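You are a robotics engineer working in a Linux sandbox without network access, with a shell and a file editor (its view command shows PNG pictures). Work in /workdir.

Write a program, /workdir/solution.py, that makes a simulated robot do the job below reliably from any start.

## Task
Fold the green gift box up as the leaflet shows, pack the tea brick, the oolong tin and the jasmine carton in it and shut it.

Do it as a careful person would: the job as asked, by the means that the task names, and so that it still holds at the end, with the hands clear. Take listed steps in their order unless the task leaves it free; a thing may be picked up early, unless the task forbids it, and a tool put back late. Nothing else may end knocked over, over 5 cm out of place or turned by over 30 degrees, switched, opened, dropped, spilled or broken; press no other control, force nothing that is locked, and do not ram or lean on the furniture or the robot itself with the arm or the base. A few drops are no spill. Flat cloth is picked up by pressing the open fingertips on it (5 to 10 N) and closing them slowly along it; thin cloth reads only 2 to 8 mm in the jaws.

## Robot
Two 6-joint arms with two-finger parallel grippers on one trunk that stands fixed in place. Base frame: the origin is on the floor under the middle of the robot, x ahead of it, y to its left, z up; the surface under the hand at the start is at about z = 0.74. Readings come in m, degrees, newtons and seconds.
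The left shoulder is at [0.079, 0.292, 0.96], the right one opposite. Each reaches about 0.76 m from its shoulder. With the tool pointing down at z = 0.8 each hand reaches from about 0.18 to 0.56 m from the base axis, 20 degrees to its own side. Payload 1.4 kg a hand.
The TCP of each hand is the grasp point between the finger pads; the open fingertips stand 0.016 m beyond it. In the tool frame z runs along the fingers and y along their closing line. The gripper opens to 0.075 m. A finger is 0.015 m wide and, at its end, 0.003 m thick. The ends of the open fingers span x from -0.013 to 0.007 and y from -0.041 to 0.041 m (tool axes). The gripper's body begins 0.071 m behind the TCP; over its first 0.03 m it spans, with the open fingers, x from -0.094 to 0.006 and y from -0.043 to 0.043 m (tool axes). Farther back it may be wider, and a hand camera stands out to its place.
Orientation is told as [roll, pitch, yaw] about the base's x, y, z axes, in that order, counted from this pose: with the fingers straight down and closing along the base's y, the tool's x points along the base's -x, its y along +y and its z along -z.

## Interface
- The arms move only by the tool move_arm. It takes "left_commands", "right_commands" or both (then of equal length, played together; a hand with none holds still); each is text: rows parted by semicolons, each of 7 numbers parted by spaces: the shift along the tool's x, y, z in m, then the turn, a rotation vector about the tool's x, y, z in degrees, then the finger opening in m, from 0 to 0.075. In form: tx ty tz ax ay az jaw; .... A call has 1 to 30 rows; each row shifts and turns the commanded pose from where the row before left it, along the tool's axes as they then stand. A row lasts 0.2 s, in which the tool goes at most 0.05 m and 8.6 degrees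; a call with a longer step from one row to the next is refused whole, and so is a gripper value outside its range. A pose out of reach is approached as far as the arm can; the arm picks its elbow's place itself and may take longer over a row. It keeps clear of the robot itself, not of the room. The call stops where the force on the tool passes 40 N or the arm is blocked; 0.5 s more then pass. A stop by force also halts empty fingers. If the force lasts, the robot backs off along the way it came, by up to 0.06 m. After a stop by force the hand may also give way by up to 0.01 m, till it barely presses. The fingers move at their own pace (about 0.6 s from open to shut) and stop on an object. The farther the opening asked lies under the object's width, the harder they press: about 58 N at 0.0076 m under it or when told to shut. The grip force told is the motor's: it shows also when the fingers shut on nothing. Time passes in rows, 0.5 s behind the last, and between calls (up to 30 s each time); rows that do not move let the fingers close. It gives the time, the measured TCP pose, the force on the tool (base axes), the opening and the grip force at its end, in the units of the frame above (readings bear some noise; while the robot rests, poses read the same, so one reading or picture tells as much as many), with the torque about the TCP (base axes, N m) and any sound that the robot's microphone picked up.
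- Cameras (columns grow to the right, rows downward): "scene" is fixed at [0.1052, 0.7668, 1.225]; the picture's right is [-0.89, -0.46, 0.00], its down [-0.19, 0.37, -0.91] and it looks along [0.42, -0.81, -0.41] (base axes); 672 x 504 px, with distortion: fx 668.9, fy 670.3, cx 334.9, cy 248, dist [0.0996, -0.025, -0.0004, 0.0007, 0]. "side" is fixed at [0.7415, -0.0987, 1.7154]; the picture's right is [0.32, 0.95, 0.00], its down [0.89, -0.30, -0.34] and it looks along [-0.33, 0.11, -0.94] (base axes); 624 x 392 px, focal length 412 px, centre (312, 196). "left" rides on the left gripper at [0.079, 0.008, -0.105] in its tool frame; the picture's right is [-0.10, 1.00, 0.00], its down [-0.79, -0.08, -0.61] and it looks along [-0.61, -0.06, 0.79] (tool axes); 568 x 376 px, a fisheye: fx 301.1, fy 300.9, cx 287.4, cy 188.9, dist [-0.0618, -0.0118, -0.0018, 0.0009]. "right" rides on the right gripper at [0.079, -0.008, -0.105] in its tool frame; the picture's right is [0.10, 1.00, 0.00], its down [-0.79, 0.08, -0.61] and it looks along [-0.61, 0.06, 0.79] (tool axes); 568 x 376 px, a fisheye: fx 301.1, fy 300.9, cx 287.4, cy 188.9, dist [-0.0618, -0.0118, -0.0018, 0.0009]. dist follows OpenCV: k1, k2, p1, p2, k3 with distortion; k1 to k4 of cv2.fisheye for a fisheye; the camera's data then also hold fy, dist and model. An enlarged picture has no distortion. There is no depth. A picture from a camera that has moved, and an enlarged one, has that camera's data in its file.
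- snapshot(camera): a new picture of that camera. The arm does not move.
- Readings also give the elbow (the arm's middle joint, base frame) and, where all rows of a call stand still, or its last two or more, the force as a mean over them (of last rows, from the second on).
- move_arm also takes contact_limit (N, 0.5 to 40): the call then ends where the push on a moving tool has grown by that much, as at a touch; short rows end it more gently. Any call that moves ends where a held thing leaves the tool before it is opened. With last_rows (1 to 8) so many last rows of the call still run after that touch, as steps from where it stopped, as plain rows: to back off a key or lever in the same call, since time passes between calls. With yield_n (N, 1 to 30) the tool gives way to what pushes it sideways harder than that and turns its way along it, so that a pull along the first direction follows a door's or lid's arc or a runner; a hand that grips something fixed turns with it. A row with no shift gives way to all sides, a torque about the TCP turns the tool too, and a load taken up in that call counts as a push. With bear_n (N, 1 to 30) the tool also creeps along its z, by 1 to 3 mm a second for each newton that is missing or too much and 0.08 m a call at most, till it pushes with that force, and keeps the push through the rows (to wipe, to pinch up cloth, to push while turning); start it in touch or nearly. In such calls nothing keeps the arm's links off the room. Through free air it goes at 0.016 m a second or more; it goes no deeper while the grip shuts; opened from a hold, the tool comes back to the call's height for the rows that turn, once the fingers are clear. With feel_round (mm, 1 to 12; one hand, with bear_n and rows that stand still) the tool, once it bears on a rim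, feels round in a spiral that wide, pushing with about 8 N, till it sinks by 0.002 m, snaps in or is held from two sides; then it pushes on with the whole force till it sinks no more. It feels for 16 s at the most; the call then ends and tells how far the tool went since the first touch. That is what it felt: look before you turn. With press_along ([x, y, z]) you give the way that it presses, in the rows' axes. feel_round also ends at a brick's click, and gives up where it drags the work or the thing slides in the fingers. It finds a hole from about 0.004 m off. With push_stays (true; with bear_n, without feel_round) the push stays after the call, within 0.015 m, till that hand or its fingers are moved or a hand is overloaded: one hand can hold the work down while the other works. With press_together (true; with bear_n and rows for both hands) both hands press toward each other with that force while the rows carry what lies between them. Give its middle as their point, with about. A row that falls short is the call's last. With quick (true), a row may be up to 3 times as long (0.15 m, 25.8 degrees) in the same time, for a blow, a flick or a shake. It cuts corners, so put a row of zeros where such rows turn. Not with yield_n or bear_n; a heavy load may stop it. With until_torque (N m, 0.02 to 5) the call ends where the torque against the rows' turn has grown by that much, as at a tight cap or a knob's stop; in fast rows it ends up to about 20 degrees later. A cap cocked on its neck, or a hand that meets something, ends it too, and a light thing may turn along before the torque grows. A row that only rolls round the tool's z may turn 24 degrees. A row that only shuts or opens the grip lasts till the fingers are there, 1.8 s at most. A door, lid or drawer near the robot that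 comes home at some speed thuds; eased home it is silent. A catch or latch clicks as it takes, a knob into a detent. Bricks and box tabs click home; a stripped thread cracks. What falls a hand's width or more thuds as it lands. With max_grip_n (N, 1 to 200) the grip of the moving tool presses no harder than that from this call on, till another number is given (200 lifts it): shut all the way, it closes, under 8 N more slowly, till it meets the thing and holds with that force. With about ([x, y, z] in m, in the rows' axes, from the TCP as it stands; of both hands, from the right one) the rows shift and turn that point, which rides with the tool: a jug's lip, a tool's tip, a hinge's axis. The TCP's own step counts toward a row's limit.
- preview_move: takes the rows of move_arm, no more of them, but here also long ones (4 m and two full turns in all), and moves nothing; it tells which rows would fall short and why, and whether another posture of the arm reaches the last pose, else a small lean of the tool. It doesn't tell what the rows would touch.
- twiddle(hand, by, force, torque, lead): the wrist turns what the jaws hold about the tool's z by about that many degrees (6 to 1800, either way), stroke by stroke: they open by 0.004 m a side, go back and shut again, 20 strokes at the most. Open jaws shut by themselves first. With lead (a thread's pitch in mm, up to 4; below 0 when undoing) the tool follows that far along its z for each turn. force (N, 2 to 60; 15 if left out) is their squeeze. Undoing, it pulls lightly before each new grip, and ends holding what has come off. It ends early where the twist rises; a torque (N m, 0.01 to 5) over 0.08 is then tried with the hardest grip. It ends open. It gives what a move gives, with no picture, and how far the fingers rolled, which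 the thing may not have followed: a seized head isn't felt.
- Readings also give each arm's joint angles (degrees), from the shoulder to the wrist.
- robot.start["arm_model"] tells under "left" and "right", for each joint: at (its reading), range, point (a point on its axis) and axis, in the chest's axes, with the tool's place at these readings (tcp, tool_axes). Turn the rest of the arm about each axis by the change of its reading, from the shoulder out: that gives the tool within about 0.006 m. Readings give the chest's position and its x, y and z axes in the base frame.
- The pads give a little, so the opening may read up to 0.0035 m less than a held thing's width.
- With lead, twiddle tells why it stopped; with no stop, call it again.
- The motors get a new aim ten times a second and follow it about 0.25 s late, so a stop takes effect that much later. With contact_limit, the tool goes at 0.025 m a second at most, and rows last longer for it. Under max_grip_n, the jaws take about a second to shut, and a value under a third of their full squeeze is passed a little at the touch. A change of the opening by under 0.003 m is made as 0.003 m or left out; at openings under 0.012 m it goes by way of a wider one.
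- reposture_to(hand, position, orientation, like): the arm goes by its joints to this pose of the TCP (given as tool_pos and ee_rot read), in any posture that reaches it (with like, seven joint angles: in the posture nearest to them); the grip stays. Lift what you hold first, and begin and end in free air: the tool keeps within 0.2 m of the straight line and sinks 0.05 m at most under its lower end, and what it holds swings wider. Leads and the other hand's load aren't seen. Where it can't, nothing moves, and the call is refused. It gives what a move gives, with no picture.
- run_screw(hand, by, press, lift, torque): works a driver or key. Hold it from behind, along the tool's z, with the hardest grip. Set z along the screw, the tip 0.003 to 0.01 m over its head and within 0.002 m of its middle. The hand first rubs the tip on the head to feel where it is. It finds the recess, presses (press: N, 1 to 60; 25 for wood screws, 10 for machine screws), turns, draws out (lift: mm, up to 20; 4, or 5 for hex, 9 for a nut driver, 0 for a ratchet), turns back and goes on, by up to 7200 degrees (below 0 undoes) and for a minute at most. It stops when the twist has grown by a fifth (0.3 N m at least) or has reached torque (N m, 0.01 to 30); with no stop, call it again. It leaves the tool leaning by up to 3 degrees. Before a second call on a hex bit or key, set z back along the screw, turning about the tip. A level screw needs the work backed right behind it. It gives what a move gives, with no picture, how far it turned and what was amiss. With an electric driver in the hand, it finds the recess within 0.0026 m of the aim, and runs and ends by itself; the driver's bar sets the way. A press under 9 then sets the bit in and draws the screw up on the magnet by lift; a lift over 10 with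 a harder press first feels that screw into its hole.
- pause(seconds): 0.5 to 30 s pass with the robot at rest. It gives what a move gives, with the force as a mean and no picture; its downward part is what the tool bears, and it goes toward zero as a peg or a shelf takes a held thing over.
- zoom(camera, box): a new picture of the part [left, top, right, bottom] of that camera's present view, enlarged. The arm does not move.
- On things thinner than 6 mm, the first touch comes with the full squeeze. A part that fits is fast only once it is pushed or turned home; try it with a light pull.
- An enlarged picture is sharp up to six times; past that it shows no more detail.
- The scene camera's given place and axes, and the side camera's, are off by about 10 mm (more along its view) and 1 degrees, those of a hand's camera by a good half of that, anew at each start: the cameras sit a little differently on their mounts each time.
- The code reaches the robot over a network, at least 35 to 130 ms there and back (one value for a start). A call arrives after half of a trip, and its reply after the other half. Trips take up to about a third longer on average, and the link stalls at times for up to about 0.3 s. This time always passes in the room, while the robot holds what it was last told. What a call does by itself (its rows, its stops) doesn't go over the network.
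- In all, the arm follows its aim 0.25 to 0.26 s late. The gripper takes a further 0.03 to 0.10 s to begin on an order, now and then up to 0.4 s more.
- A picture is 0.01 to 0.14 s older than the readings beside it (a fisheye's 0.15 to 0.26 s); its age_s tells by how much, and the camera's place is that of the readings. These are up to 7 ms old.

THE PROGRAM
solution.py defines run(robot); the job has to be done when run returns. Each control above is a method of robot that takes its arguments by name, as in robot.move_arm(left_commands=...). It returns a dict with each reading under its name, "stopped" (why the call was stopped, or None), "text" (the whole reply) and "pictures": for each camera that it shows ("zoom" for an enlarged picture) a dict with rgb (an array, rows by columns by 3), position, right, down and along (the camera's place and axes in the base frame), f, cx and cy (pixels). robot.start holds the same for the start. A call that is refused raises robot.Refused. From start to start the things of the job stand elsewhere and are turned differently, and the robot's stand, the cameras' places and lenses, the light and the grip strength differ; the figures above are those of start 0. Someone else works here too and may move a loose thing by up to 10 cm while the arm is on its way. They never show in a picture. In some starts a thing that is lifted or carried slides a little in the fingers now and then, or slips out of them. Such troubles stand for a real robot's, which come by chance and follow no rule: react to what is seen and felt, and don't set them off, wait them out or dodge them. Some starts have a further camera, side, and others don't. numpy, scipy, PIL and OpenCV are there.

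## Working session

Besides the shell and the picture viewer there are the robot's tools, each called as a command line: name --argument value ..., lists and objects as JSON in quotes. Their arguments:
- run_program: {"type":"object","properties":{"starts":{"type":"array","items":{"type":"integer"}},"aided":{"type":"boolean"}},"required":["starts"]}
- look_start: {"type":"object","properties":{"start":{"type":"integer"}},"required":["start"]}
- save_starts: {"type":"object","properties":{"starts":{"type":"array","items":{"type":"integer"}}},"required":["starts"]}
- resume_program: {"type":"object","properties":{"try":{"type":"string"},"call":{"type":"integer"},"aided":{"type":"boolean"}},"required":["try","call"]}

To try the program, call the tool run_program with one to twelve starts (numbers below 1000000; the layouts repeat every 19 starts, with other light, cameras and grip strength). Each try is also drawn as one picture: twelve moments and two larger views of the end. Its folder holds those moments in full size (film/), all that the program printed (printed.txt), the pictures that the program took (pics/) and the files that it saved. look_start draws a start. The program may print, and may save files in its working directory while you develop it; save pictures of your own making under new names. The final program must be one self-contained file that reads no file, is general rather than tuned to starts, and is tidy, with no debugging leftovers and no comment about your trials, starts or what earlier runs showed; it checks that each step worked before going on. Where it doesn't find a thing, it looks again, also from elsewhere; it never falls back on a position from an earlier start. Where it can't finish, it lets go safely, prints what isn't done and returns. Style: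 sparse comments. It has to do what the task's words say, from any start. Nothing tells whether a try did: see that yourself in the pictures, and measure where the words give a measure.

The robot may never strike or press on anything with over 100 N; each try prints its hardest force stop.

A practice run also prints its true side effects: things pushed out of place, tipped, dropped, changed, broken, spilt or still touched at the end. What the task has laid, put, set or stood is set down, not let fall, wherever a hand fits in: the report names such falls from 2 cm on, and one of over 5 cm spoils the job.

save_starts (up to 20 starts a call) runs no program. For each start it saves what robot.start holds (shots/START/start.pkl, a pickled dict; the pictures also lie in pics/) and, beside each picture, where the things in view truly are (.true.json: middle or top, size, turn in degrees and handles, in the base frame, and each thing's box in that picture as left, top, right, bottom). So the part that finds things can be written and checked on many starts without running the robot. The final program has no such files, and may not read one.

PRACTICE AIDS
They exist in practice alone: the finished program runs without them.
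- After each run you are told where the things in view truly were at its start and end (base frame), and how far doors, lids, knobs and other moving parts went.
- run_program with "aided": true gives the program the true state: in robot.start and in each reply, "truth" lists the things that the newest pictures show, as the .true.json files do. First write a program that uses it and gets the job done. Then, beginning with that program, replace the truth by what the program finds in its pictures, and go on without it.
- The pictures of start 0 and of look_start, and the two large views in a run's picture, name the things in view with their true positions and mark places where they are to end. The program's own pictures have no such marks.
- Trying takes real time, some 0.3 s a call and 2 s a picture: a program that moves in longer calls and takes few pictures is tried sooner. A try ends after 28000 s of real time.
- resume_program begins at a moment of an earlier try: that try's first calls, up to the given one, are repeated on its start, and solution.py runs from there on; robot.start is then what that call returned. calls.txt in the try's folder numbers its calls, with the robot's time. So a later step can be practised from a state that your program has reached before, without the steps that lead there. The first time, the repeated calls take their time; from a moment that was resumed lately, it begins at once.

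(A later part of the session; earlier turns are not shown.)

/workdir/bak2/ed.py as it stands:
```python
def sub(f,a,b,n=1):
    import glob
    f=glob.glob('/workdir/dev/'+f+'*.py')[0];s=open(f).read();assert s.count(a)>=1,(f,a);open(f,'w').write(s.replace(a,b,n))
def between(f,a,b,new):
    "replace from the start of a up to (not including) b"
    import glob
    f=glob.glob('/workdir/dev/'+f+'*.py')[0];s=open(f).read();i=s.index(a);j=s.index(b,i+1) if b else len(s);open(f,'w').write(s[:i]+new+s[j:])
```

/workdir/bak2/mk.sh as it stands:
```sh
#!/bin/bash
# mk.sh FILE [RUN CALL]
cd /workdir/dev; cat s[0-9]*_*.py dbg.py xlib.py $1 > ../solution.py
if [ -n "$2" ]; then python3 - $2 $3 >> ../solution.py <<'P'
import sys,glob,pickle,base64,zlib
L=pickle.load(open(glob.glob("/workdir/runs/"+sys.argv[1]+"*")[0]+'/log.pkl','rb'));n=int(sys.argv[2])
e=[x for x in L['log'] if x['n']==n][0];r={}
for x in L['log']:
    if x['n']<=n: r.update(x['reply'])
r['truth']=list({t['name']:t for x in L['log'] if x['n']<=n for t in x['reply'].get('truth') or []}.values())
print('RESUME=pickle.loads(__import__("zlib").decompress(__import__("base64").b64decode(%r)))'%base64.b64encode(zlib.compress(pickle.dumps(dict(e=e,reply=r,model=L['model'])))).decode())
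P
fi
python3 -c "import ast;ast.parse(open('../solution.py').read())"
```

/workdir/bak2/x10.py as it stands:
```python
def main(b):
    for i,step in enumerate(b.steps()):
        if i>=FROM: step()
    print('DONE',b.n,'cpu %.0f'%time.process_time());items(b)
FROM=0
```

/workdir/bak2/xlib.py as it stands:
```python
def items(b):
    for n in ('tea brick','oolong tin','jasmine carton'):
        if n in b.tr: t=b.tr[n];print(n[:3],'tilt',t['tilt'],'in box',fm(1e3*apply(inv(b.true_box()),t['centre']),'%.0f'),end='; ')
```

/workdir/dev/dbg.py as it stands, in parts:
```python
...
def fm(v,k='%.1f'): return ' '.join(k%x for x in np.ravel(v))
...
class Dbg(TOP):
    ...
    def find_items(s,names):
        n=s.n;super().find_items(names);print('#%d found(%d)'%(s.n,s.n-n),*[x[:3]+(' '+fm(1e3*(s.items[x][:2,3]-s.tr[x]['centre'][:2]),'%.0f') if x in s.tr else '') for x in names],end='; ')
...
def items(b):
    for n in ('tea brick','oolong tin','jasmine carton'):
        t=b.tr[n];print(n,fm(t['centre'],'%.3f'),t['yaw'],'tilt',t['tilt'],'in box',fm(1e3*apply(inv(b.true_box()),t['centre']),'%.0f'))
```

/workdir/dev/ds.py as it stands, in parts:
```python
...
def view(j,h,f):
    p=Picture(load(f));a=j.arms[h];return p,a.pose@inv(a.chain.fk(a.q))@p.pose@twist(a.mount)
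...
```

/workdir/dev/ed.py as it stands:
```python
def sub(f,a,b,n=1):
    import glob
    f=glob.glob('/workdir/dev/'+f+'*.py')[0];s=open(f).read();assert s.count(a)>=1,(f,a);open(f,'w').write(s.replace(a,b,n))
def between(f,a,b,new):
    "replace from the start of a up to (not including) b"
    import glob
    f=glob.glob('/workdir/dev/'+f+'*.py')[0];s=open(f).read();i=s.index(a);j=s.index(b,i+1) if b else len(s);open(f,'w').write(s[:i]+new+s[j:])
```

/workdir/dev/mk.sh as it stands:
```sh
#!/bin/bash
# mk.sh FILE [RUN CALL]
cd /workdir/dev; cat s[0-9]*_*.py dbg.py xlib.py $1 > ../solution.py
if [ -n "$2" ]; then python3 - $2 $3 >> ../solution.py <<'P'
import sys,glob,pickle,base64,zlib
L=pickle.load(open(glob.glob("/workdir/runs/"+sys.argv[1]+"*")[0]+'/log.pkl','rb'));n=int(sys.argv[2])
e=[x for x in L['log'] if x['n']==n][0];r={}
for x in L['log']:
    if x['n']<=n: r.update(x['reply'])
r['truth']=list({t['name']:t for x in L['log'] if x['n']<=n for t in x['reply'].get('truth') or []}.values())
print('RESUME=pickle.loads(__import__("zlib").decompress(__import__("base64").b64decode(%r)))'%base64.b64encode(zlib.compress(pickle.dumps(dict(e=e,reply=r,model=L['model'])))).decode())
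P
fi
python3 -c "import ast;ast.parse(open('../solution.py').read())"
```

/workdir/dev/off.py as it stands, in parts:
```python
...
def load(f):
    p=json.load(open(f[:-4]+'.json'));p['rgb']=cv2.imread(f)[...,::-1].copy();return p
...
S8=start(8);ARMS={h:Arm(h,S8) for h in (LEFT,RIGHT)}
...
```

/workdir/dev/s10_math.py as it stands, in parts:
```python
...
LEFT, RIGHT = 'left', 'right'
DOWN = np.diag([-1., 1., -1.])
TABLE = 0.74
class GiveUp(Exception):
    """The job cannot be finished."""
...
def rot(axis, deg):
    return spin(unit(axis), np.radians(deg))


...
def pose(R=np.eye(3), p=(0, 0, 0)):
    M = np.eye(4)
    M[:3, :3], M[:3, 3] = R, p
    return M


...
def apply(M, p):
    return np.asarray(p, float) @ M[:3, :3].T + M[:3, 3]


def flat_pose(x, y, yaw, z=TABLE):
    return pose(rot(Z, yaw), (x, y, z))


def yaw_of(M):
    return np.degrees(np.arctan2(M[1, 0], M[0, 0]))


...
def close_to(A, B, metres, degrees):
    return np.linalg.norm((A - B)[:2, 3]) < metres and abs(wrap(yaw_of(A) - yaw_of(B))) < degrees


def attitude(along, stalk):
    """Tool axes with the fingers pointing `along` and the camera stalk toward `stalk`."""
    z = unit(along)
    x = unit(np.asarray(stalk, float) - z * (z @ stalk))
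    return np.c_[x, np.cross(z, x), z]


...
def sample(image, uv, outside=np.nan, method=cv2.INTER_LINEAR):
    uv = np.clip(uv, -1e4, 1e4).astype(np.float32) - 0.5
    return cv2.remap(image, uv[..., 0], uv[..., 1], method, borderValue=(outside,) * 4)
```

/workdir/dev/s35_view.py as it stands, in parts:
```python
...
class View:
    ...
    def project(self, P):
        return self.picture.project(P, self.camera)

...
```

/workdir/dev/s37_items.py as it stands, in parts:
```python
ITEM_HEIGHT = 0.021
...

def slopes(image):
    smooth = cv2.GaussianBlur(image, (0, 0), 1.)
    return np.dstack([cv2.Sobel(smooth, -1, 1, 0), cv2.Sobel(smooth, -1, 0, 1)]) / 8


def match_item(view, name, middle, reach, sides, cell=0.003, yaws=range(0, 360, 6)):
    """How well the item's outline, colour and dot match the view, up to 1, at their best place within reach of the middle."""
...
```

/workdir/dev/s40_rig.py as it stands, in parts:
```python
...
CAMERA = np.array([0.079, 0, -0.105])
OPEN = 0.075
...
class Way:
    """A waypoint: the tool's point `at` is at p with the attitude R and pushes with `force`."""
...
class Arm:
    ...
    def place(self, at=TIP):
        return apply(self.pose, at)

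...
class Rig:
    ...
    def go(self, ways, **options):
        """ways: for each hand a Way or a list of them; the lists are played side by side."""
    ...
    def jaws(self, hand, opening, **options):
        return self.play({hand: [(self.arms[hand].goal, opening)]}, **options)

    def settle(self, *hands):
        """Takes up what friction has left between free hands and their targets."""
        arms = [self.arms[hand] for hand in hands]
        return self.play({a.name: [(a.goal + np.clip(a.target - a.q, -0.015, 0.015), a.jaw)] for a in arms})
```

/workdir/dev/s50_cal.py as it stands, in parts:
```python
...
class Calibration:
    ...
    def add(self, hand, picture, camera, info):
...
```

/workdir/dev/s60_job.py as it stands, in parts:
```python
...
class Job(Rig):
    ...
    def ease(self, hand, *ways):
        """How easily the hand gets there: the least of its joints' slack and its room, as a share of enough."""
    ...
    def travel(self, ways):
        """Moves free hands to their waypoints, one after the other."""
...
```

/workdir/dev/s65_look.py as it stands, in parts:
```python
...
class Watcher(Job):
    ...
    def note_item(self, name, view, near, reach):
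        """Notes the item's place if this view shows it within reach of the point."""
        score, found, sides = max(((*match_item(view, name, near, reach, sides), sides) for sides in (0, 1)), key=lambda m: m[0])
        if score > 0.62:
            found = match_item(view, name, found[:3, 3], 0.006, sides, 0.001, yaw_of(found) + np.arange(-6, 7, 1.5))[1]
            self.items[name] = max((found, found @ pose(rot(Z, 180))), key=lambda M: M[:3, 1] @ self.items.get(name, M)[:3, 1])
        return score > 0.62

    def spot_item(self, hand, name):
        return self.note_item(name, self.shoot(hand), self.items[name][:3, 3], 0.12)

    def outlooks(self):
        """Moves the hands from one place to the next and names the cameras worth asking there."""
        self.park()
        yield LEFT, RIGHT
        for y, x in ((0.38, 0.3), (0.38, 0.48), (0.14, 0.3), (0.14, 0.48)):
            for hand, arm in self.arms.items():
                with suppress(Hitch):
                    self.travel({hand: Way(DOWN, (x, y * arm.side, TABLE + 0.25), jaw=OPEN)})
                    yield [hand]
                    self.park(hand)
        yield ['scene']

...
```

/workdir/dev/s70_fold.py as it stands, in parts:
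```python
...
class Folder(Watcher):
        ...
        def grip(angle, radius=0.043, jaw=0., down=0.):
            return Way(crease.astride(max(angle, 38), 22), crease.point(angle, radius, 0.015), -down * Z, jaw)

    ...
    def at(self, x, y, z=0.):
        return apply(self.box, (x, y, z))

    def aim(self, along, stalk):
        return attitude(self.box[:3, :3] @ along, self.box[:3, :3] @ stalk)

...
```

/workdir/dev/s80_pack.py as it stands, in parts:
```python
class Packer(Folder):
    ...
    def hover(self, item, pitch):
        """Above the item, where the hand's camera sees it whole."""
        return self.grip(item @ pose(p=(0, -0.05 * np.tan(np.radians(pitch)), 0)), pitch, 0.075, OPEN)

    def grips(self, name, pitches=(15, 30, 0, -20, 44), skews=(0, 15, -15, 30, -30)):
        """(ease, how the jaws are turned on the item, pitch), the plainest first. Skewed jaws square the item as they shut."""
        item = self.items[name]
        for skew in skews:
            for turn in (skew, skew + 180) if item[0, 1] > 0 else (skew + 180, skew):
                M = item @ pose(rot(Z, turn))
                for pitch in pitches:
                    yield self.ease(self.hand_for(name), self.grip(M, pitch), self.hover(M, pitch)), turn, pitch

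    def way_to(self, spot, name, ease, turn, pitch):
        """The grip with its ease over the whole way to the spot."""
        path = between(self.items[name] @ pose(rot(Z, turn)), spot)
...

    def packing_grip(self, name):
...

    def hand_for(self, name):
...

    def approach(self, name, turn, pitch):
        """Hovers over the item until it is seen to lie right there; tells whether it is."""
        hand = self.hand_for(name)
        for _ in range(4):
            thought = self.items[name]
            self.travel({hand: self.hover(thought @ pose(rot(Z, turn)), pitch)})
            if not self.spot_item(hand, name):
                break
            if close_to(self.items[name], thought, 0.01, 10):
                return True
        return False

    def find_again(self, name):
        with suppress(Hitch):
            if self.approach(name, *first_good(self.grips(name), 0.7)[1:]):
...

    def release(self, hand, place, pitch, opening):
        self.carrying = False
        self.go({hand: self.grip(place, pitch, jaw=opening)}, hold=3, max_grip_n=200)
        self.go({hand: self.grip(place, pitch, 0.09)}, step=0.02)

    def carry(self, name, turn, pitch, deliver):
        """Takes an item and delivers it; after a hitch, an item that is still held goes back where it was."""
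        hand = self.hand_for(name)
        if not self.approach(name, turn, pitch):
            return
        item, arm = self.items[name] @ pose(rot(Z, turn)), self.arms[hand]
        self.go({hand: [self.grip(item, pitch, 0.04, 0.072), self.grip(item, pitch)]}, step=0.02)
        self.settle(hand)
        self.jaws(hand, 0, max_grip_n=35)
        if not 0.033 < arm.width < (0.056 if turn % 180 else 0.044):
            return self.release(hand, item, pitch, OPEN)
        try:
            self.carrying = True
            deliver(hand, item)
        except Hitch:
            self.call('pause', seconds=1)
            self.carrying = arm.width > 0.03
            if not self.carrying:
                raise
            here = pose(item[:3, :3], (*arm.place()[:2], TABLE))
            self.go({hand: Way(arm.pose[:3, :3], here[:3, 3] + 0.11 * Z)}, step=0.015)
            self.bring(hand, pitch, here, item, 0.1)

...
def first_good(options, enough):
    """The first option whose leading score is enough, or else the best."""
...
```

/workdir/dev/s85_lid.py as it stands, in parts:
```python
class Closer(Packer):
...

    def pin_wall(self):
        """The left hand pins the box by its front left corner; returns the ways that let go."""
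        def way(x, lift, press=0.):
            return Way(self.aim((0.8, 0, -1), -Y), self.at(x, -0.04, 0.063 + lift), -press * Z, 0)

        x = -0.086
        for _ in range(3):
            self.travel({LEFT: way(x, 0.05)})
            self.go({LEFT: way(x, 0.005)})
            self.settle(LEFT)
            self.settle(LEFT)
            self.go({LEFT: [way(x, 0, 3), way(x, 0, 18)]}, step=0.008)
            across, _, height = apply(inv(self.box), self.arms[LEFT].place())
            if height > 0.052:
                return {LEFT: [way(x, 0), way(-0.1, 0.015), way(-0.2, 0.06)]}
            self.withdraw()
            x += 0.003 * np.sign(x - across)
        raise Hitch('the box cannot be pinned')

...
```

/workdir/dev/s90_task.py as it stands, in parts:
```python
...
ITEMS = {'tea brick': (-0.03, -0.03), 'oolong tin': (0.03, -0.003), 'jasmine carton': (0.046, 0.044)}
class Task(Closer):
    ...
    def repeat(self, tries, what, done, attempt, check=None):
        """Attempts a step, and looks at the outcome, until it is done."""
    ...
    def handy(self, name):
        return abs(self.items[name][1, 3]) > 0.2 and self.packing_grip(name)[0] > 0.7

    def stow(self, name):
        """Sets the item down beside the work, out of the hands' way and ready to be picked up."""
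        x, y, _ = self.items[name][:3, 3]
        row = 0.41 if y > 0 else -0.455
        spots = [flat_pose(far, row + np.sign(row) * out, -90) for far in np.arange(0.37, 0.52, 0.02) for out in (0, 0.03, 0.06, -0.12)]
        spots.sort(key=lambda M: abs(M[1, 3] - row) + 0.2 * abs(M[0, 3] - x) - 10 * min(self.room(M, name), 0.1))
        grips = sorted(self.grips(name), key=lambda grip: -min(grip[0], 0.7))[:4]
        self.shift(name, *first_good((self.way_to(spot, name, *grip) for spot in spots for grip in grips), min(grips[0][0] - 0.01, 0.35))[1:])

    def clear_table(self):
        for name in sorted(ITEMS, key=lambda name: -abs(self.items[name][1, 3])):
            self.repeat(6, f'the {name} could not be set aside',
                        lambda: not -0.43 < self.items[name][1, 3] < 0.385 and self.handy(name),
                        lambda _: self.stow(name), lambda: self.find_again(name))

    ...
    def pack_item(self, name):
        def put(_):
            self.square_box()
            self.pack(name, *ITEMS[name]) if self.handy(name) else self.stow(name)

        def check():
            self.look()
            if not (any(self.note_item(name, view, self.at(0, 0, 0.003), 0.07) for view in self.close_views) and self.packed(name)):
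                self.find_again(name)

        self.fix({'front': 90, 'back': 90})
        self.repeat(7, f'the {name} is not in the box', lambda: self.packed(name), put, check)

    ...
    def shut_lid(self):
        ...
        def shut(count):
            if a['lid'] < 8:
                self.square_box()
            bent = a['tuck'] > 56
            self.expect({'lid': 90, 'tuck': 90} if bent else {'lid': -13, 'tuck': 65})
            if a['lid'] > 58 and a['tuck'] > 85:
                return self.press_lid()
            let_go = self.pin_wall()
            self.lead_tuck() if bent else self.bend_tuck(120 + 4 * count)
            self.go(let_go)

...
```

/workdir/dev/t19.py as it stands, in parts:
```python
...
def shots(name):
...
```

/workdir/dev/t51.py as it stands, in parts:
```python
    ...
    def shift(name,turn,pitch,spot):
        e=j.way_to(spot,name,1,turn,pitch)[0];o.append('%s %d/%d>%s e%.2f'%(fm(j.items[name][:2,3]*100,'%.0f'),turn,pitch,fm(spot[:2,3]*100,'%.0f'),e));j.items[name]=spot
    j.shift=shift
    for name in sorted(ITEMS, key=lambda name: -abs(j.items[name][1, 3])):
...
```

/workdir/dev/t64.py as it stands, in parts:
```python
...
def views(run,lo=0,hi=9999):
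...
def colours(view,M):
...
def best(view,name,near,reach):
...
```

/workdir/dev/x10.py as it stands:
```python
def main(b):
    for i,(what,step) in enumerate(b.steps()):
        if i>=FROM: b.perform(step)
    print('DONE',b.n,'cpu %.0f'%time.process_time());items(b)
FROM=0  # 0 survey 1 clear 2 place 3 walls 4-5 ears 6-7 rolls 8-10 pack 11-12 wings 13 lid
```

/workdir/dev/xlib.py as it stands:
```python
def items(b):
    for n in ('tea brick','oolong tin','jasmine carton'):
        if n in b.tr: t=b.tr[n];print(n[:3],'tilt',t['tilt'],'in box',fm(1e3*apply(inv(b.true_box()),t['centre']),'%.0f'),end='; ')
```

```bash
cd /workdir/dev; cat > t65.py <<'E'
from t64 import *
O=pickle.load(open('col.pkl','rb'))
for n,p in ((65,(.756,-.15)),(104,(.188,-.298))):
    for e,v in views('079_start42',n,n):
        s,M=best(v,'tea brick',np.r_[p,TABLE],.03);print(n,s,fm(colours(v,M),'%.2f'))
for o in O:
    c=o[5];d=c[2]-c[0]
    if (o[2]=='tea brick' and d<.6) or (o[2]!='tea brick' and d>-.3): print(o[0],o[1],o[2],'%.2f %.0fmm'%(o[3],o[4]*1e3),fm(c,'%.2f'))
print(len(O))
E
python3 t65.py; grep -h "carry:" ../runs/07[7-9]*/trace.txt | awk '{print $2}' | sort | uniq -c;  for d in ../runs/079*; do grep -h "carry:" $d/trace.txt | awk '{print $2,$6}' ; done | sort | uniq -c | sort -k2,2 -k3,3n | head -60
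```

```text
65 0.6491981744766235 0.04 0.02 0.05 0.03
104 0.7696257829666138 0.37 0.49 0.38 0.47
077_start25 40 jasmine carton 0.83 14mm 0.33 1.79 0.04 0.85
078_start36 50 tea brick 0.74 16mm 0.08 0.07 0.40 -0.05
078_start36 53 tea brick 0.71 17mm 0.03 0.02 0.36 -0.07
079_start55 34 jasmine carton 0.64 3mm 0.37 1.33 0.15 0.32
079_start42 45 tea brick 0.65 14mm 0.13 0.18 0.25 0.25
079_start42 48 tea brick 0.64 14mm 0.11 0.15 0.15 0.10
253
     12 carry:1496
     65 carry:1497
     65 carry:1498
     53 carry:1499
     72 carry:1509
     71 carry:1510
     78 carry:1511
      1 carry:1509 5
      9 carry:1509 7
      9 carry:1509 8
     17 carry:1509 9
     12 carry:1509 10
      5 carry:1509 11
      5 carry:1509 12
      4 carry:1509 13
      3 carry:1509 14
      2 carry:1509 15
      1 carry:1509 16
      1 carry:1509 17
      1 carry:1509 19
      1 carry:1509 20
      1 carry:1509 31
      4 carry:1510 5
     19 carry:1510 6
     29 carry:1510 7
     14 carry:1510 8
      1 carry:1510 11
      1 carry:1510 13
      1 carry:1510 18
      2 carry:1510 19
      1 carry:1511 4
     14 carry:1511 5
     35 carry:1511 6
     14 carry:1511 7
      2 carry:1511 8
      1 carry:1511 11
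      1 carry:1511 13
      1 carry:1511 17
      1 carry:1511 19
      1 carry:1511 21
```

```bash
cd /workdir/runs; for d in 079*; do awk -v d=$d '/carry:1510/ && $6>9 {print d; print prev; print; getline; print; getline; print} {prev=$0}' $d/trace.txt | cut -d'|' -f1; done; sed -n 60,180p ../dev/s10_math.py
```

```text
079_start40
#72 carry:1509 l -352 -55 19 f -1 2 -9 g72 
#73 carry:1510 l -353 -55 19 f -1 2 -13 g72 
#74 carry:1511 l -357 -60 17 f -0 3 -12 g39 
#75 bring:1527 l -426 -17 51 f 0 0 -1 g39 
079_start42
#38 carry:1509 l 24 -286 20 f 0 -5 -13 g72 
#39 carry:1510 l 24 -286 19 f 0 -7 -18 g72 
#40 carry:1511 l 40 -305 21 f -0 -3 -12 g0 
#41 release:1500 l 33 -306 21 f 0 1 -7 g75 
079_start56
#86 carry:1509 l -212 206 31 f -0 -1 -3 g72 
#87 carry:1510 l -213 202 18 f -0 -1 -2 g72 
#88 carry:1511 l -212 202 19 f 0 0 -2 g39 
#89 bring:1527 l -526 -131 43 f 1 -13 16 g39 
079_start56
#516 carry:1509 l -416 43 15 f 0 4 -10 g72 
#517 carry:1510 l -411 47 13 f 1 4 -9 g72 
#518 carry:1511 l -411 50 13 f 1 4 -9 g39 
#519 deliver:1547 l -35 -21 104 f 0 -0 1 g39 
079_start56
#535 carry:1509 l -410 137 17 f 1 3 -6 g72 
#536 carry:1510 l -407 139 11 f 1 3 -6 g72 
#537 carry:1511 l -406 141 11 f 1 3 -5 g39 
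#538 deliver:1547 l 26 -23 103 f 0 -0 1 g39 
    return np.r_[M[:3, 3], rotvec(M[:3, :3])]


def apply(M, p):
    return np.asarray(p, float) @ M[:3, :3].T + M[:3, 3]


def flat_pose(x, y, yaw, z=TABLE):
    return pose(rot(Z, yaw), (x, y, z))


def yaw_of(M):
    return np.degrees(np.arctan2(M[1, 0], M[0, 0]))


def wrap(deg):
    return (deg + 180) % 360 - 180


def close_to(A, B, metres, degrees):
    return np.linalg.norm((A - B)[:2, 3]) < metres and abs(wrap(yaw_of(A) - yaw_of(B))) < degrees


def attitude(along, stalk):
    """Tool axes with the fingers pointing `along` and the camera stalk toward `stalk`."""
    z = unit(along)
    x = unit(np.asarray(stalk, float) - z * (z @ stalk))
    return np.c_[x, np.cross(z, x), z]


class Chain:
    """Kinematics of one arm, as its joints read."""
    MOVING = [0, 1, 3, 4, 5, 6]

    def __init__(self, model, chest):
        k = self.MOVING
        self.rest = np.radians(np.array(model['at'])[k])
        self.limits = np.radians(np.array(model['range'])[k])
        self.points = np.array(model['point'])[k] + chest
        self.axes = unit(np.array(model['axis'])[k])
        self.tool = pose(Rotation.from_matrix(np.array(model['tool_axes']).T).as_matrix(), model['tcp'] + chest)

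    def full(self, q):
        R, p, points, axes = np.eye(3), np.zeros(3), [], []
        for point, axis, angle in zip(self.points, self.axes, q - self.rest):
            points.append(R @ point + p)
            axes.append(R @ axis)
            turn = spin(axis, angle)
            p, R = p + R @ (point - turn @ point), R @ turn
        M, points, axes = pose(R, p) @ self.tool, np.array(points), np.array(axes)
        return M, np.r_[np.cross(axes, M[:3, 3] - points).T, axes.T], points

    def fk(self, q):
        return self.full(q)[0]

    def ik(self, M, q, limits=None, lever=0.2):
        """The nearest joints within the limits, and how many metres and radians they miss M by."""
        low, high = (self.limits if limits is None else limits).T
        for _ in range(40):
            F, J, _ = self.full(q)
            err = np.r_[M[:3, 3] - F[:3, 3], lever * rotvec(M[:3, :3] @ F[:3, :3].T)]
            J[3:] *= lever
            for _ in range(2):
                step = np.linalg.solve(J.T @ J + (1e-5 + 0.1 * err @ err) * np.eye(6), J.T @ err)
                J[:, (q <= low) & (step < 0) | (q >= high) & (step > 0)] = 0
            if np.abs(step).max() < 1e-5:
                break
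            q = np.clip(q + step * min(1, 0.4 / np.abs(step).max()), low, high)
        return q, np.linalg.norm(err[:3]), np.linalg.norm(err[3:]) / lever


class Picture:
    """An image with its lens model and the camera's pose in the base frame."""

    def __init__(self, data):
        self.rgb = data['rgb']
        self.h, self.w = self.rgb.shape[:2]
        axes = np.c_[data['right'], data['down'], data['along']]
        self.pose = pose(Rotation.from_matrix(axes).as_matrix(), data['position'])
        self.f = np.array([data['f'], data.get('fy', data['f'])])
        self.c = np.array([data['cx'], data['cy']], float)
        self.k = np.array(data.get('dist', [0] * 5), float)
        self.fisheye = data.get('model') == 'fisheye'

    def pixels(self, P):
        k = self.k
        if self.fisheye:
            r = np.hypot(P[..., 0], P[..., 1]) + 1e-12
            t = np.minimum(np.arctan2(r, P[..., 2]), 1.5)
            xy = P[..., :2] * (t * np.polyval([*k[3::-1], 1], t * t) / r)[..., None]
        else:
            xy = P[..., :2] / np.maximum(P[..., 2:], 1e-3)
            x, y = xy[..., 0], xy[..., 1]
            r2 = np.minimum(x * x + y * y, 1.)
            skew = np.stack([2 * k[2] * x * y + k[3] * (r2 + 2 * x * x), k[2] * (r2 + 2 * y * y) + 2 * k[3] * x * y], -1)
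            xy = xy * np.polyval([k[4], k[1], k[0], 1], r2)[..., None] + skew
        return xy * self.f + self.c

    def project(self, P, camera=None):
        camera = self.pose if camera is None else camera
        return self.pixels((np.asarray(P, float) - camera[:3, 3]) @ camera[:3, :3])

    def rays(self, uv):
        d = (np.asarray(uv, float) - self.c) / self.f
        if self.fisheye:
            r = np.linalg.norm(d, axis=-1) + 1e-12
            t = r
            for _ in range(12):
                t = r / np.polyval([*self.k[3::-1], 1], np.minimum(t, 1.4) ** 2)
            return np.concatenate([d * (np.sin(t) / r)[..., None], np.cos(t)[..., None]], -1)
        v = np.concatenate([d, np.ones_like(d[..., :1])], -1)
        for _ in range(6):
            v[..., :2] += d - (self.pixels(v) - self.c) / self.f
        return unit(v)


def sample(image, uv, outside=np.nan, method=cv2.INTER_LINEAR):
    uv = np.clip(uv, -1e4, 1e4).astype(np.float32) - 0.5
    return cv2.remap(image, uv[..., 0], uv[..., 1], method, borderValue=(outside,) * 4)
```

```bash
cd /workdir/dev; cat > t66.py <<'E'
from off import *
import multiprocessing as mp
j=Task(type('R',(),dict(start=S8)))
def row(x):
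    o=[]
    for y in (0.03,0.1,0.2,0.3,0.4,0.5,0.56):
        e=[]
        for yaw in range(0,180,30):
            j.items={'a':flat_pose(x,y,yaw)};e.append(first_good(j.grips('a'),.7)[0])
        p=np.r_[x,y,TABLE+.021]
        d=max((j.ease(LEFT,Way(attitude((np.tan(np.radians(pi)),-np.tan(np.radians(le)),-1),st),p,jaw=0)),pi,le,k) for pi in (-35,-20,0,20,40,55) for le in (0,25,-25) for k,st in enumerate((-X,X,Y,-Y)))
        o.append('%5.2f/%5.2f d%.1f(%3d %3d %d)'%(min(e),np.median(e),*d))
    return '%.2f '%x+' '.join(o)
with mp.Pool(2) as p: print('\n'.join(p.map(row,[.14,.17,.2,.23,.26,.3,.58,.62,.66,.7,.74,.78])))
E
time python3 t66.py
```

```text
0.14 -0.58/-0.19 d0.6( 55   0 1) -0.61/-0.08 d0.6( 55   0 1) -0.72/-0.09 d0.6( 55   0 1) -0.72/-0.09 d0.5( 55   0 2) -0.20/-0.02 d0.8(-35  25 0)  0.85/ 0.90 d1.0( 55  25 3)  1.00/ 1.00 d1.0( 55  25 3)
0.17 -0.36/-0.10 d0.3(-35 -25 2) -0.36/-0.05 d0.4(-35   0 0) -0.40/-0.09 d0.4(-35   0 0) -0.40/-0.09 d0.4(-35   0 0) -0.01/ 0.06 d1.0(-20  25 0)  0.73/ 0.87 d1.0( 55  25 3)  0.78/ 1.00 d1.0( 55  25 3)
0.20  0.05/ 0.22 d1.0(-35   0 0)  0.16/ 0.27 d1.0(-35   0 0)  0.16/ 0.27 d1.0(-35   0 0)  0.16/ 0.27 d1.0(-35   0 0)  0.27/ 0.37 d1.0(-20  25 0)  0.82/ 1.00 d1.0( 55  25 3)  1.00/ 1.00 d1.0( 55  25 3)
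0.23  0.68/ 0.94 d1.0(-20  25 2)  0.70/ 0.80 d1.0(-20  25 2)  0.70/ 0.80 d1.0(-20  25 3)  0.70/ 0.80 d1.0(-20  25 3)  0.70/ 0.74 d1.0(  0  25 3)  0.72/ 1.00 d1.0( 55  25 3)  0.85/ 1.00 d1.0( 55  25 3)
0.26  0.90/ 1.00 d1.0(  0  25 2)  0.86/ 1.00 d1.0(  0  25 2)  0.86/ 1.00 d1.0(  0  25 3)  0.86/ 1.00 d1.0(  0  25 3)  0.86/ 1.00 d1.0( 20  25 3)  0.85/ 1.00 d1.0( 55  25 0)  1.00/ 1.00 d1.0( 55  25 3)
0.30  1.00/ 1.00 d1.0( 20  25 2)  1.00/ 1.00 d1.0( 20  25 2)  1.00/ 1.00 d1.0( 20  25 3)  1.00/ 1.00 d1.0( 20  25 3)  1.00/ 1.00 d1.0( 40  25 3)  0.78/ 1.00 d1.0( 55  25 0)  0.70/ 1.00 d1.0( 55  25 3)
0.58  1.00/ 1.00 d1.0( 55  25 3)  0.79/ 1.00 d1.0( 55  25 3)  0.76/ 1.00 d1.0( 55  25 3)  1.00/ 1.00 d1.0( 55  25 3)  1.00/ 1.00 d1.0( 55  25 3)  0.79/ 1.00 d1.0( 55  25 3)  0.97/ 1.00 d1.0( 55  25 3)
0.62  1.00/ 1.00 d1.0( 55  25 3)  1.00/ 1.00 d1.0( 55  25 3)  1.00/ 1.00 d1.0( 55  25 3)  0.81/ 1.00 d1.0( 55  25 3)  1.00/ 1.00 d1.0( 55  25 3)  1.00/ 1.00 d1.0( 55  25 3)  1.00/ 1.00 d1.0( 55  25 3)
0.66  1.00/ 1.00 d1.0( 55  25 3)  1.00/ 1.00 d1.0( 55  25 3)  1.00/ 1.00 d1.0( 55  25 3)  1.00/ 1.00 d1.0( 55  25 3)  0.84/ 1.00 d1.0( 55  25 3)  1.00/ 1.00 d1.0( 55  25 3)  1.00/ 1.00 d1.0( 55  25 3)
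0.70 -1.00/ 1.00 d1.0( 55  25 3)  1.00/ 1.00 d1.0( 55  25 3)  1.00/ 1.00 d1.0( 55  25 3)  1.00/ 1.00 d1.0( 55  25 3)  1.00/ 1.00 d1.0( 55  25 3)  1.00/ 1.00 d1.0( 55  25 3) -1.00/ 1.00 d1.0( 55  25 0)
0.74 -1.00/-1.00 d1.0( 55  25 3) -1.00/ 0.00 d1.0( 55  25 3) -1.00/ 1.00 d1.0( 55  25 3) -1.00/ 1.00 d1.0( 55  25 3) -1.00/ 1.00 d1.0( 55  25 3) -1.00/ 0.00 d1.0( 55  25 2) -1.00/-1.00 d1.0( 55  25 2)
0.78 -1.00/-1.00 d-1.0( 55  25 3) -1.00/-1.00 d1.0( 55  25 3) -1.00/-1.00 d1.0( 55  25 3) -1.00/-1.00 d1.0( 55  25 3) -1.00/-1.00 d1.0( 55  25 2) -1.00/-1.00 d1.0( 55   0 2) -1.00/-1.00 d-1.0( 55  25 3)
real	3m1.632s
user	4m34.755s
sys	0m0.144s
```

```bash
cd /workdir/dev; cat > e13.py <<'E'
from ed import *
sub('s37','''

def slopes(image):''','''

def dot_shows(view, name, item):
    """Whether the dot is redder than the face, as on the brick, or less red, as on the other teas."""
    patch = np.stack(np.meshgrid(*[(-0.004, 0, 0.004)] * 2, [ITEM_HEIGHT]), -1)[:, :, 0]
    dot, face = (np.median(sample(view.rgb, view.project(apply(item, patch + y * Y)), 0), (0, 1)) + 5 for y in (0.017, -0.012))
    return np.log(dot / face) @ (1, -1, 0) * (1 if name == 'tea brick' else -1) > 0.12


def slopes(image):''')
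between('s65','        if score > 0.62:','    def spot_item','''        if score < 0.62:
            return False
        found = match_item(view, name, found[:3, 3], 0.006, sides, 0.001, yaw_of(found) + np.arange(-6, 7, 1.5))[1]
        if not dot_shows(view, name, found):
            return False
        self.items[name] = max((found, found @ pose(rot(Z, 180))), key=lambda M: M[:3, 1] @ self.items.get(name, M)[:3, 1])
        return True

''')
sub('s65','''        for y, x in ((0.38, 0.3), (0.38, 0.48), (0.14, 0.3), (0.14, 0.48)):
            for hand, arm in self.arms.items():
                with suppress(Hitch):
                    self.travel({hand: Way(DOWN, (x, y * arm.side, TABLE + 0.25), jaw=OPEN)})''','''        for y, x, pitch in ((0.38, 0.3, 0), (0.38, 0.48, 0), (0.14, 0.3, 0), (0.14, 0.48, 0), (0.38, 0.28, 25), (0.14, 0.28, 25)):
            for hand, arm in self.arms.items():
                with suppress(Hitch):
                    self.travel({hand: Way(rot(Y, pitch) @ DOWN, (x, y * arm.side, TABLE + 0.25 - 0.004 * pitch), jaw=OPEN)})''')
sub('s80','pitches=(15, 30, 0, -20, 44)','pitches=(15, 30, 0, -20)')
between('s80','    def approach','    def release','''    def inspect(self, name, turn, pitch):
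        """Looks at the item from right above where it should be; tells whether it is seen."""
        with suppress(Hitch):
            self.travel({self.hand_for(name): self.hover(self.items[name] @ pose(rot(Z, turn)), pitch)})
        return self.spot_item(self.hand_for(name), name)

    def approach(self, name, turn, pitch):
        """Hovers over the item until it is seen to lie right there, near where the grip was planned; tells whether it does."""
        planned = self.items[name]
        for _ in range(4):
            thought = self.items[name]
            if not (self.inspect(name, turn, pitch) and close_to(self.items[name], planned, 0.035, 25)):
                break
            if close_to(self.items[name], thought, 0.01, 10):
                return True
        return False

    def find_again(self, name):
        if not self.inspect(name, *first_good(self.grips(name), 0.7)[1:]):
            self.find_items([name])

    def drag(self, name):
        """A fingertip on its top draws an item that lies too near or too far for a grip."""
        hand, pull = self.hand_for(name), np.sign(0.42 - self.items[name][0, 3])

        def way(R, lift, drawn=0., press=0., jaw=0.):
            return Way(R, self.items[name][:3, 3] + (pull * drawn, 0, ITEM_HEIGHT + lift), press * (0.5 * pull * X - Z), jaw)

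        attitudes = [attitude((slope, 0, -1), stalk) for slope in (0, -0.4, 0.5, -0.7, 0.9, 1.3) for stalk in (Y, -Y)]
        R = first_good(((self.ease(hand, way(R, 0.07), way(R, 0), way(R, 0, 0.08)), R) for R in attitudes), 0.7)[1]
        self.travel({hand: way(R, 0.07, jaw=OPEN)})
        if self.spot_item(hand, name):
            self.go({hand: [way(R, 0.05)] * 3 + [way(R, 0.008)]}, step=0.015)
            self.go({hand: [way(R, 0, press=6), way(R, 0, 0.08, 6)]}, step=0.008)
            self.go({hand: [way(R, 0.01, 0.075), way(R, 0.07, 0.075, jaw=OPEN)]}, step=0.015)

''')
between('s80','''        hand = self.hand_for(name)
        if not self.approach(name, turn, pitch):''','        self.jaws(hand, 0, max_grip_n=35)','''        hand = self.hand_for(name)
        arm = self.arms[hand]
        for first in (True, False):
            if not self.approach(name, turn, pitch):
                return
            item = self.items[name] @ pose(rot(Z, turn))
            self.go({hand: [self.grip(item, pitch, 0.04, 0.072), self.grip(item, pitch)]}, step=0.02)
            self.settle(hand)
            if not first or arm.place()[2] < TABLE + 0.016:
                break
            self.go({hand: self.grip(item, pitch, 0.05)}, step=0.02)  # a finger may have landed on top of the item
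''')
sub('s90','self.packing_grip(name)[0] > 0.7','self.packing_grip(name)[0] > 0.35')
sub('s90','np.arange(0.37, 0.52, 0.02)','np.arange(0.39, 0.52, 0.02)')
sub('s90','''        self.shift(name, *first_good((self.way_to(spot, name, *grip) for spot in spots for grip in grips), min(grips[0][0] - 0.01, 0.35))[1:])''',
'''        if grips[0][0] < 0.36:
            return self.drag(name)
        self.shift(name, *first_good((self.way_to(spot, name, *grip) for spot in spots for grip in grips), 0.35)[1:])''')
sub('s90',"self.repeat(6, f'the {name} could not be set aside'","self.repeat(9, f'the {name} could not be set aside'")
sub('s90',"self.repeat(7, f'the {name} is not in the box'","self.repeat(9, f'the {name} is not in the box'")
between('s85','    def pin_wall','        for _ in range(3):','''    def pin_wall(self, x, y):
        """The left hand lays its fingers on the left wall, their tip at x, y, and pins the box; returns the ways that let go."""
        def way(x, lift, press=0.):
            return Way(self.aim((2, 0, -1), -Y), self.at(x, y, 0.063 + lift), -press * Z, 0)

''')
sub('s85','if height > 0.052:','if height > 0.05:')
sub('s90','let_go = self.pin_wall()','let_go = self.pin_wall(-0.085, -0.04) if bent else self.pin_wall(-0.074, -0.035)')
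E
python3 e13.py; sed -i 's/^    j.shift=shift/    j.shift=shift;j.drag=lambda n:o.append(fm(j.items[n][:2,3]*100,"%.0f")+" DRAG")/' t51.py; python3 t51.py
cat > t66.py <<'E'
from off import *
j=Task(type('R',(),dict(start=S8)))
for h,s in ((LEFT,1),(RIGHT,-1)):
  for y, x, pitch in ((0.38, 0.28, 25), (0.14, 0.28, 25)):
    w=Way(rot(Y, pitch) @ DOWN, (x, y * s, TABLE + 0.25 - 0.004 * pitch), jaw=OPEN);print(h,j.ease(h,w),apply(w.pose,CAMERA),w.pose[:3,:3]@(-.61,0,.79))
  for x in (.15,.17,.19,.21,.65,.68,.72,.76):
    o=[]
    for y in (0.03,0.1,0.2,0.3,0.4,0.5):
        pull=np.sign(.42-x);way=lambda R,l,d=0:Way(R,np.r_[x+pull*d,y*s,TABLE+.021+l])
        e,sl,k=first_good(((j.ease(h,way(R,.07),way(R,0),way(R,0,.08)),sl,k) for sl in (0,-.4,.5,-.7,.9,1.3) for k in (1,-1) for R in [attitude((sl,0,-1),k*Y)]),.7);o.append('%5.2f(%4.1f %2d)'%(e,sl,k))
    print(x,*o)
E
python3 t66.py
```

```text
left -0.45 0.06 0.71 1.00 1.00 1.00 1.00 1.00 1.00 1.00 1.00 1.00
right 0.64 0.98 1.00 1.00 1.00 1.00 1.00 1.00 1.00 1.00 1.00 1.00
0 49 31 180/15>49 41 e1.00 | 36 -28 180/15>39 -46 e1.00 | 44 22 0/15>39 41 e1.00 1.4s
1 46 -50 stays | 40 28 0/15>39 41 e1.00 | 42 20 0/15>49 41 e1.00 0.9s
2 27 40 180/-20>39 41 e1.00 | 30 26 180/0>49 41 e1.00 | 43 -25 0/15>43 -46 e1.00 1.4s
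3 39 -37 0/15>39 -46 e1.00 | 50 20 0/15>49 41 e1.00 | 39 18 0/15>39 41 e1.00 1.3s
4 36 47 stays | 24 31 180/-20>43 41 e0.72 | 26 -30 180/-20>39 -46 e1.00 1.3s
5 60 38 180/0>51 41 e0.48 | 38 36 180/15>39 41 e1.00 | 43 -24 180/15>43 -46 e1.00 2.5s
6 47 -43 stays | 49 21 0/15>49 41 e1.00 | 31 18 0/15>39 41 e1.00 0.9s
7 52 42 stays | 29 39 0/0>39 41 e0.90 | 51 -27 0/15>51 -46 e1.00 1.0s
8 34 34 180/15>39 41 e1.00 | 62 31 0/15>51 41 e1.00 | 61 -30 0/15>51 -46 e1.00 2.4s
9 35 38 180/15>39 41 e1.00 | 32 -30 0/0>39 -46 e1.00 | 49 23 0/15>49 41 e1.00 1.3s
10 28 28 0/15>39 41 e1.00 | 23 -26 195/-20>39 -46 e0.83 | 54 24 180/15>51 41 e1.00 1.4s
11 32 44 stays | 37 -31 180/15>39 -46 e1.00 | 44 24 0/15>45 41 e1.00 0.9s
12 55 -30 0/15>51 -46 e1.00 | 54 26 0/15>51 41 e1.00 | 65 22 180/15>41 41 e1.00 1.6s
13 37 45 stays | 40 36 180/15>47 41 e1.00 | 34 -18 0/15>39 -46 e1.00 0.5s
14 36 35 180/15>39 41 e1.00 | 46 31 180/15>49 41 e1.00 | 31 -16 0/15>39 -46 e1.00 0.7s
15 28 -49 0/15>39 -46 e1.00 | 38 29 0/15>39 41 e1.00 | 50 22 0/15>49 41 e1.00 0.9s
16 48 -37 180/15>49 -46 e1.00 | 37 32 0/15>39 41 e1.00 | 62 28 15/0>51 41 e0.42 1.6s
17 38 38 180/15>39 41 e1.00 | 28 35 -15/0>49 41 e0.96 | 33 -22 0/15>39 -46 e1.00 0.7s
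18 42 -41 0/15>41 -46 e1.00 | 50 24 180/15>49 41 e1.00 | 68 8 DRAG 1.6s
left 0.9737230976727362 [0.2595 0.38   1.0331] [ 0.219   0.     -0.9738]
left 0.8042093943072552 [0.2595 0.14   1.0331] [ 0.219   0.     -0.9738]
0.15 -0.39(-0.7  1) -0.32(-0.7  1) -0.32(-0.7  1) -0.32(-0.7 -1) -0.30( 1.3 -1)  0.96(-0.4 -1)
0.17 -0.22(-0.7  1) -0.35(-0.4 -1) -0.36(-0.7 -1) -0.36(-0.7 -1) -0.36(-0.7 -1)  1.00(-0.4 -1)
0.19  0.23(-0.7 -1)  0.11(-0.7 -1)  0.10(-0.7  1)  0.10(-0.7  1)  0.10(-0.7  1)  1.00(-0.4 -1)
0.21  0.78(-0.7  1)  0.75(-0.7  1)  0.75(-0.7  1)  0.75(-0.7  1)  0.75(-0.7  1)  1.00( 0.0 -1)
0.65  1.00( 0.9  1)  1.00( 0.5  1)  1.00( 0.5  1)  1.00( 0.5  1)  1.00( 0.5  1)  1.00( 0.5  1)
0.68  1.00( 0.9  1)  1.00( 0.5  1)  1.00( 0.5  1)  1.00( 0.5  1)  1.00( 0.5  1)  1.00( 0.5  1)
0.72  0.92( 0.9 -1)  1.00( 0.9  1)  1.00( 0.5 -1)  1.00( 0.5  1)  1.00( 0.5  1)  1.00( 0.9  1)
0.76  1.00( 1.3 -1)  1.00( 0.9 -1)  1.00( 0.9  1)  1.00( 0.9  1)  1.00( 0.9  1)  1.00( 0.9  1)
right 0.9753183871922211 [ 0.2595 -0.38    1.0331] [ 0.219   0.     -0.9738]
right 0.8045729378905886 [ 0.2595 -0.14    1.0331] [ 0.219   0.     -0.9738]
0.15 -0.39(-0.7 -1) -0.32(-0.7 -1) -0.32(-0.7 -1) -0.32(-0.7  1) -0.30( 1.3  1)  0.96(-0.4  1)
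0.17 -0.22(-0.7 -1) -0.35(-0.4  1) -0.36(-0.7 -1) -0.36(-0.7  1) -0.36(-0.7  1)  1.00(-0.4  1)
0.19  0.23(-0.7  1)  0.11(-0.7  1)  0.10(-0.7 -1)  0.10(-0.7 -1)  0.10(-0.7 -1)  1.00(-0.4  1)
0.21  0.78(-0.7 -1)  0.75(-0.7 -1)  0.75(-0.7  1)  0.75(-0.7  1)  0.75(-0.7  1)  1.00( 0.0  1)
0.65  1.00( 0.9 -1)  1.00( 0.5  1)  1.00( 0.5  1)  1.00( 0.5  1)  1.00( 0.5  1)  1.00( 0.5  1)
0.68  0.71( 0.9  1)  1.00( 0.5  1)  1.00( 0.5  1)  1.00( 0.5  1)  1.00( 0.5  1)  1.00( 0.5  1)
0.72  0.91( 0.9  1)  1.00( 0.9  1)  1.00( 0.5  1)  1.00( 0.5  1)  1.00( 0.5 -1)  1.00( 0.9  1)
0.76  1.00( 1.3  1)  1.00( 0.9  1)  1.00( 0.9  1)  1.00( 0.9  1)  1.00( 0.9  1)  1.00( 0.9 -1)
```

```bash
cd /workdir/dev; cat > e13.py <<'E'
from ed import *
between('s80','        attitudes = [attitude((slope','    def release','''        attitudes = [attitude((slope, 0, -1), stalk) for slope in (0, -0.4, 0.5, -0.7, 0.9, 1.3) for stalk in (Y, -Y, -X)[:2 + (slope < 0)]]
        ease, R = first_good(((self.ease(hand, way(R, 0.06, 0.05), way(R, 0), way(R, 0, 0.08)), R) for R in attitudes), 0.7)
        if ease < 0.1:
            raise GiveUp(f'the {name} is out of reach')
        self.travel({hand: way(R, 0.06, 0.05, jaw=OPEN)})
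        if self.spot_item(hand, name) and self.ease(hand, way(R, 0)) > 0.05:
            self.go({hand: [way(R, 0.06, 0.05)] * 3 + [way(R, 0.008)]}, step=0.015)
            self.go({hand: [way(R, 0, press=6), way(R, 0, 0.08, 6)]}, step=0.008)
            self.go({hand: [way(R, 0.01, 0.075), way(R, 0.06, 0.09, jaw=OPEN)]}, step=0.015)

''')
E
python3 e13.py
cat > t66.py <<'E'
from off import *
j=Task(type('R',(),dict(start=S8)))
for h,s in ((LEFT,1),):
  for x in (.15,.16,.17,.18,.19,.21):
    o=[]
    for y in (0.03,0.1,0.2,0.3,0.4,0.5):
        pull=np.sign(.42-x);way=lambda R,l,d=0:Way(R,np.r_[x+pull*d,y*s,TABLE+.021+l])
        e,sl,k=first_good(((j.ease(h,way(R,.06,.05),way(R,0),way(R,0,.08)),sl,k) for sl in (0,-.4,.5,-.7,.9,1.3) for k,st in enumerate((Y,-Y,-X)[:2+(sl<0)]) for R in [attitude((sl,0,-1),st)]),.7);o.append('%5.2f(%4.1f %2d)'%(e,sl,k))
    print(x,*o)
E
python3 t66.py
cat > t67.py <<'E'
from t64 import *
def job2(run):
    L,S=shots(run);out=[]
    ns=[int(l.split()[0][1:]) for l in open(glob.glob(f'/workdir/runs/{run}*')[0]+'/trace.txt') if ' deliver:' in l and ' 10' in l]
    done=set()
    for n in ns:
        for e,v in views(run,n,n+22):
            if e['control']!='zoom' or e['n'] in done: continue
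            done.add(e['n'])
            for name in ITEMS:
                t=e['extra']['tr'].get(name);B=e['box']
                if t is None or np.linalg.norm(np.array(t['centre'][:2])-B[:2,3])>.09: continue
                s,M=best(v,name,apply(B,(0,0,.003)),.07)
                out.append('%s #%d %s %.2f %d %s'%(run,e['n'],name[:3],s,dot_shows(v,name,M),fm(colours(v,M),'%.2f')))
    return out
if __name__=='__main__':
    runs=[os.path.basename(d) for d in glob.glob('/workdir/runs/07[7-9]*')]
    with mp.Pool(2) as p: O=sum(p.map(job2,runs,1),[])
    print(len(O));print('\n'.join(o for o in O if o.split()[4]=='0' or float(o.split()[3])<.66))
E
time python3 t67.py
```

```text
0.15  0.12(-0.7  1)  0.03(-0.7  2)  0.03(-0.7  2)  0.03(-0.7  2)  0.18(-0.7  1)  0.96(-0.4  1)
0.16  0.17(-0.7  1)  0.18(-0.4  1)  0.16(-0.7  2)  0.16(-0.7  2)  0.16(-0.7  2)  1.00(-0.4  1)
0.17  0.33(-0.7  2)  0.38(-0.7  2)  0.38(-0.7  2)  0.38(-0.7  2)  0.38(-0.7  2)  1.00(-0.4  1)
0.18  0.61(-0.7  2)  0.65(-0.7  2)  0.65(-0.7  2)  0.65(-0.7  2)  0.65(-0.7  2)  1.00(-0.4  1)
0.19  0.91(-0.7  2)  0.95(-0.7  2)  0.95(-0.7  2)  0.95(-0.7  2)  0.95(-0.7  2)  1.00(-0.4  1)
0.21  0.71(-0.4  0)  0.74(-0.4  0)  0.74(-0.4  0)  0.74(-0.4  0)  0.74(-0.4  0)  1.00( 0.0  1)
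186
077_start25 #544 tea 0.69 0 -0.34 0.29 -0.36 0.32
079_start40 #526 tea 0.78 0 0.20 1.48 -0.28 1.23
079_start39 #532 tea 0.82 0 0.20 1.42 -0.21 1.08
078_start33 #503 tea 0.78 0 0.20 1.37 -0.26 1.11
real	0m46.298s
user	1m24.521s
sys	0m1.292s
```

```bash
cd /workdir/dev; ./mk.sh x10.py; grep -n "FROM=" ../solution.py
```

```text
2035:FROM=0  # 0 survey 1 clear 2 place 3 walls 4-5 ears 6-7 rolls 8-10 pack 11-12 wings 13 lid
```

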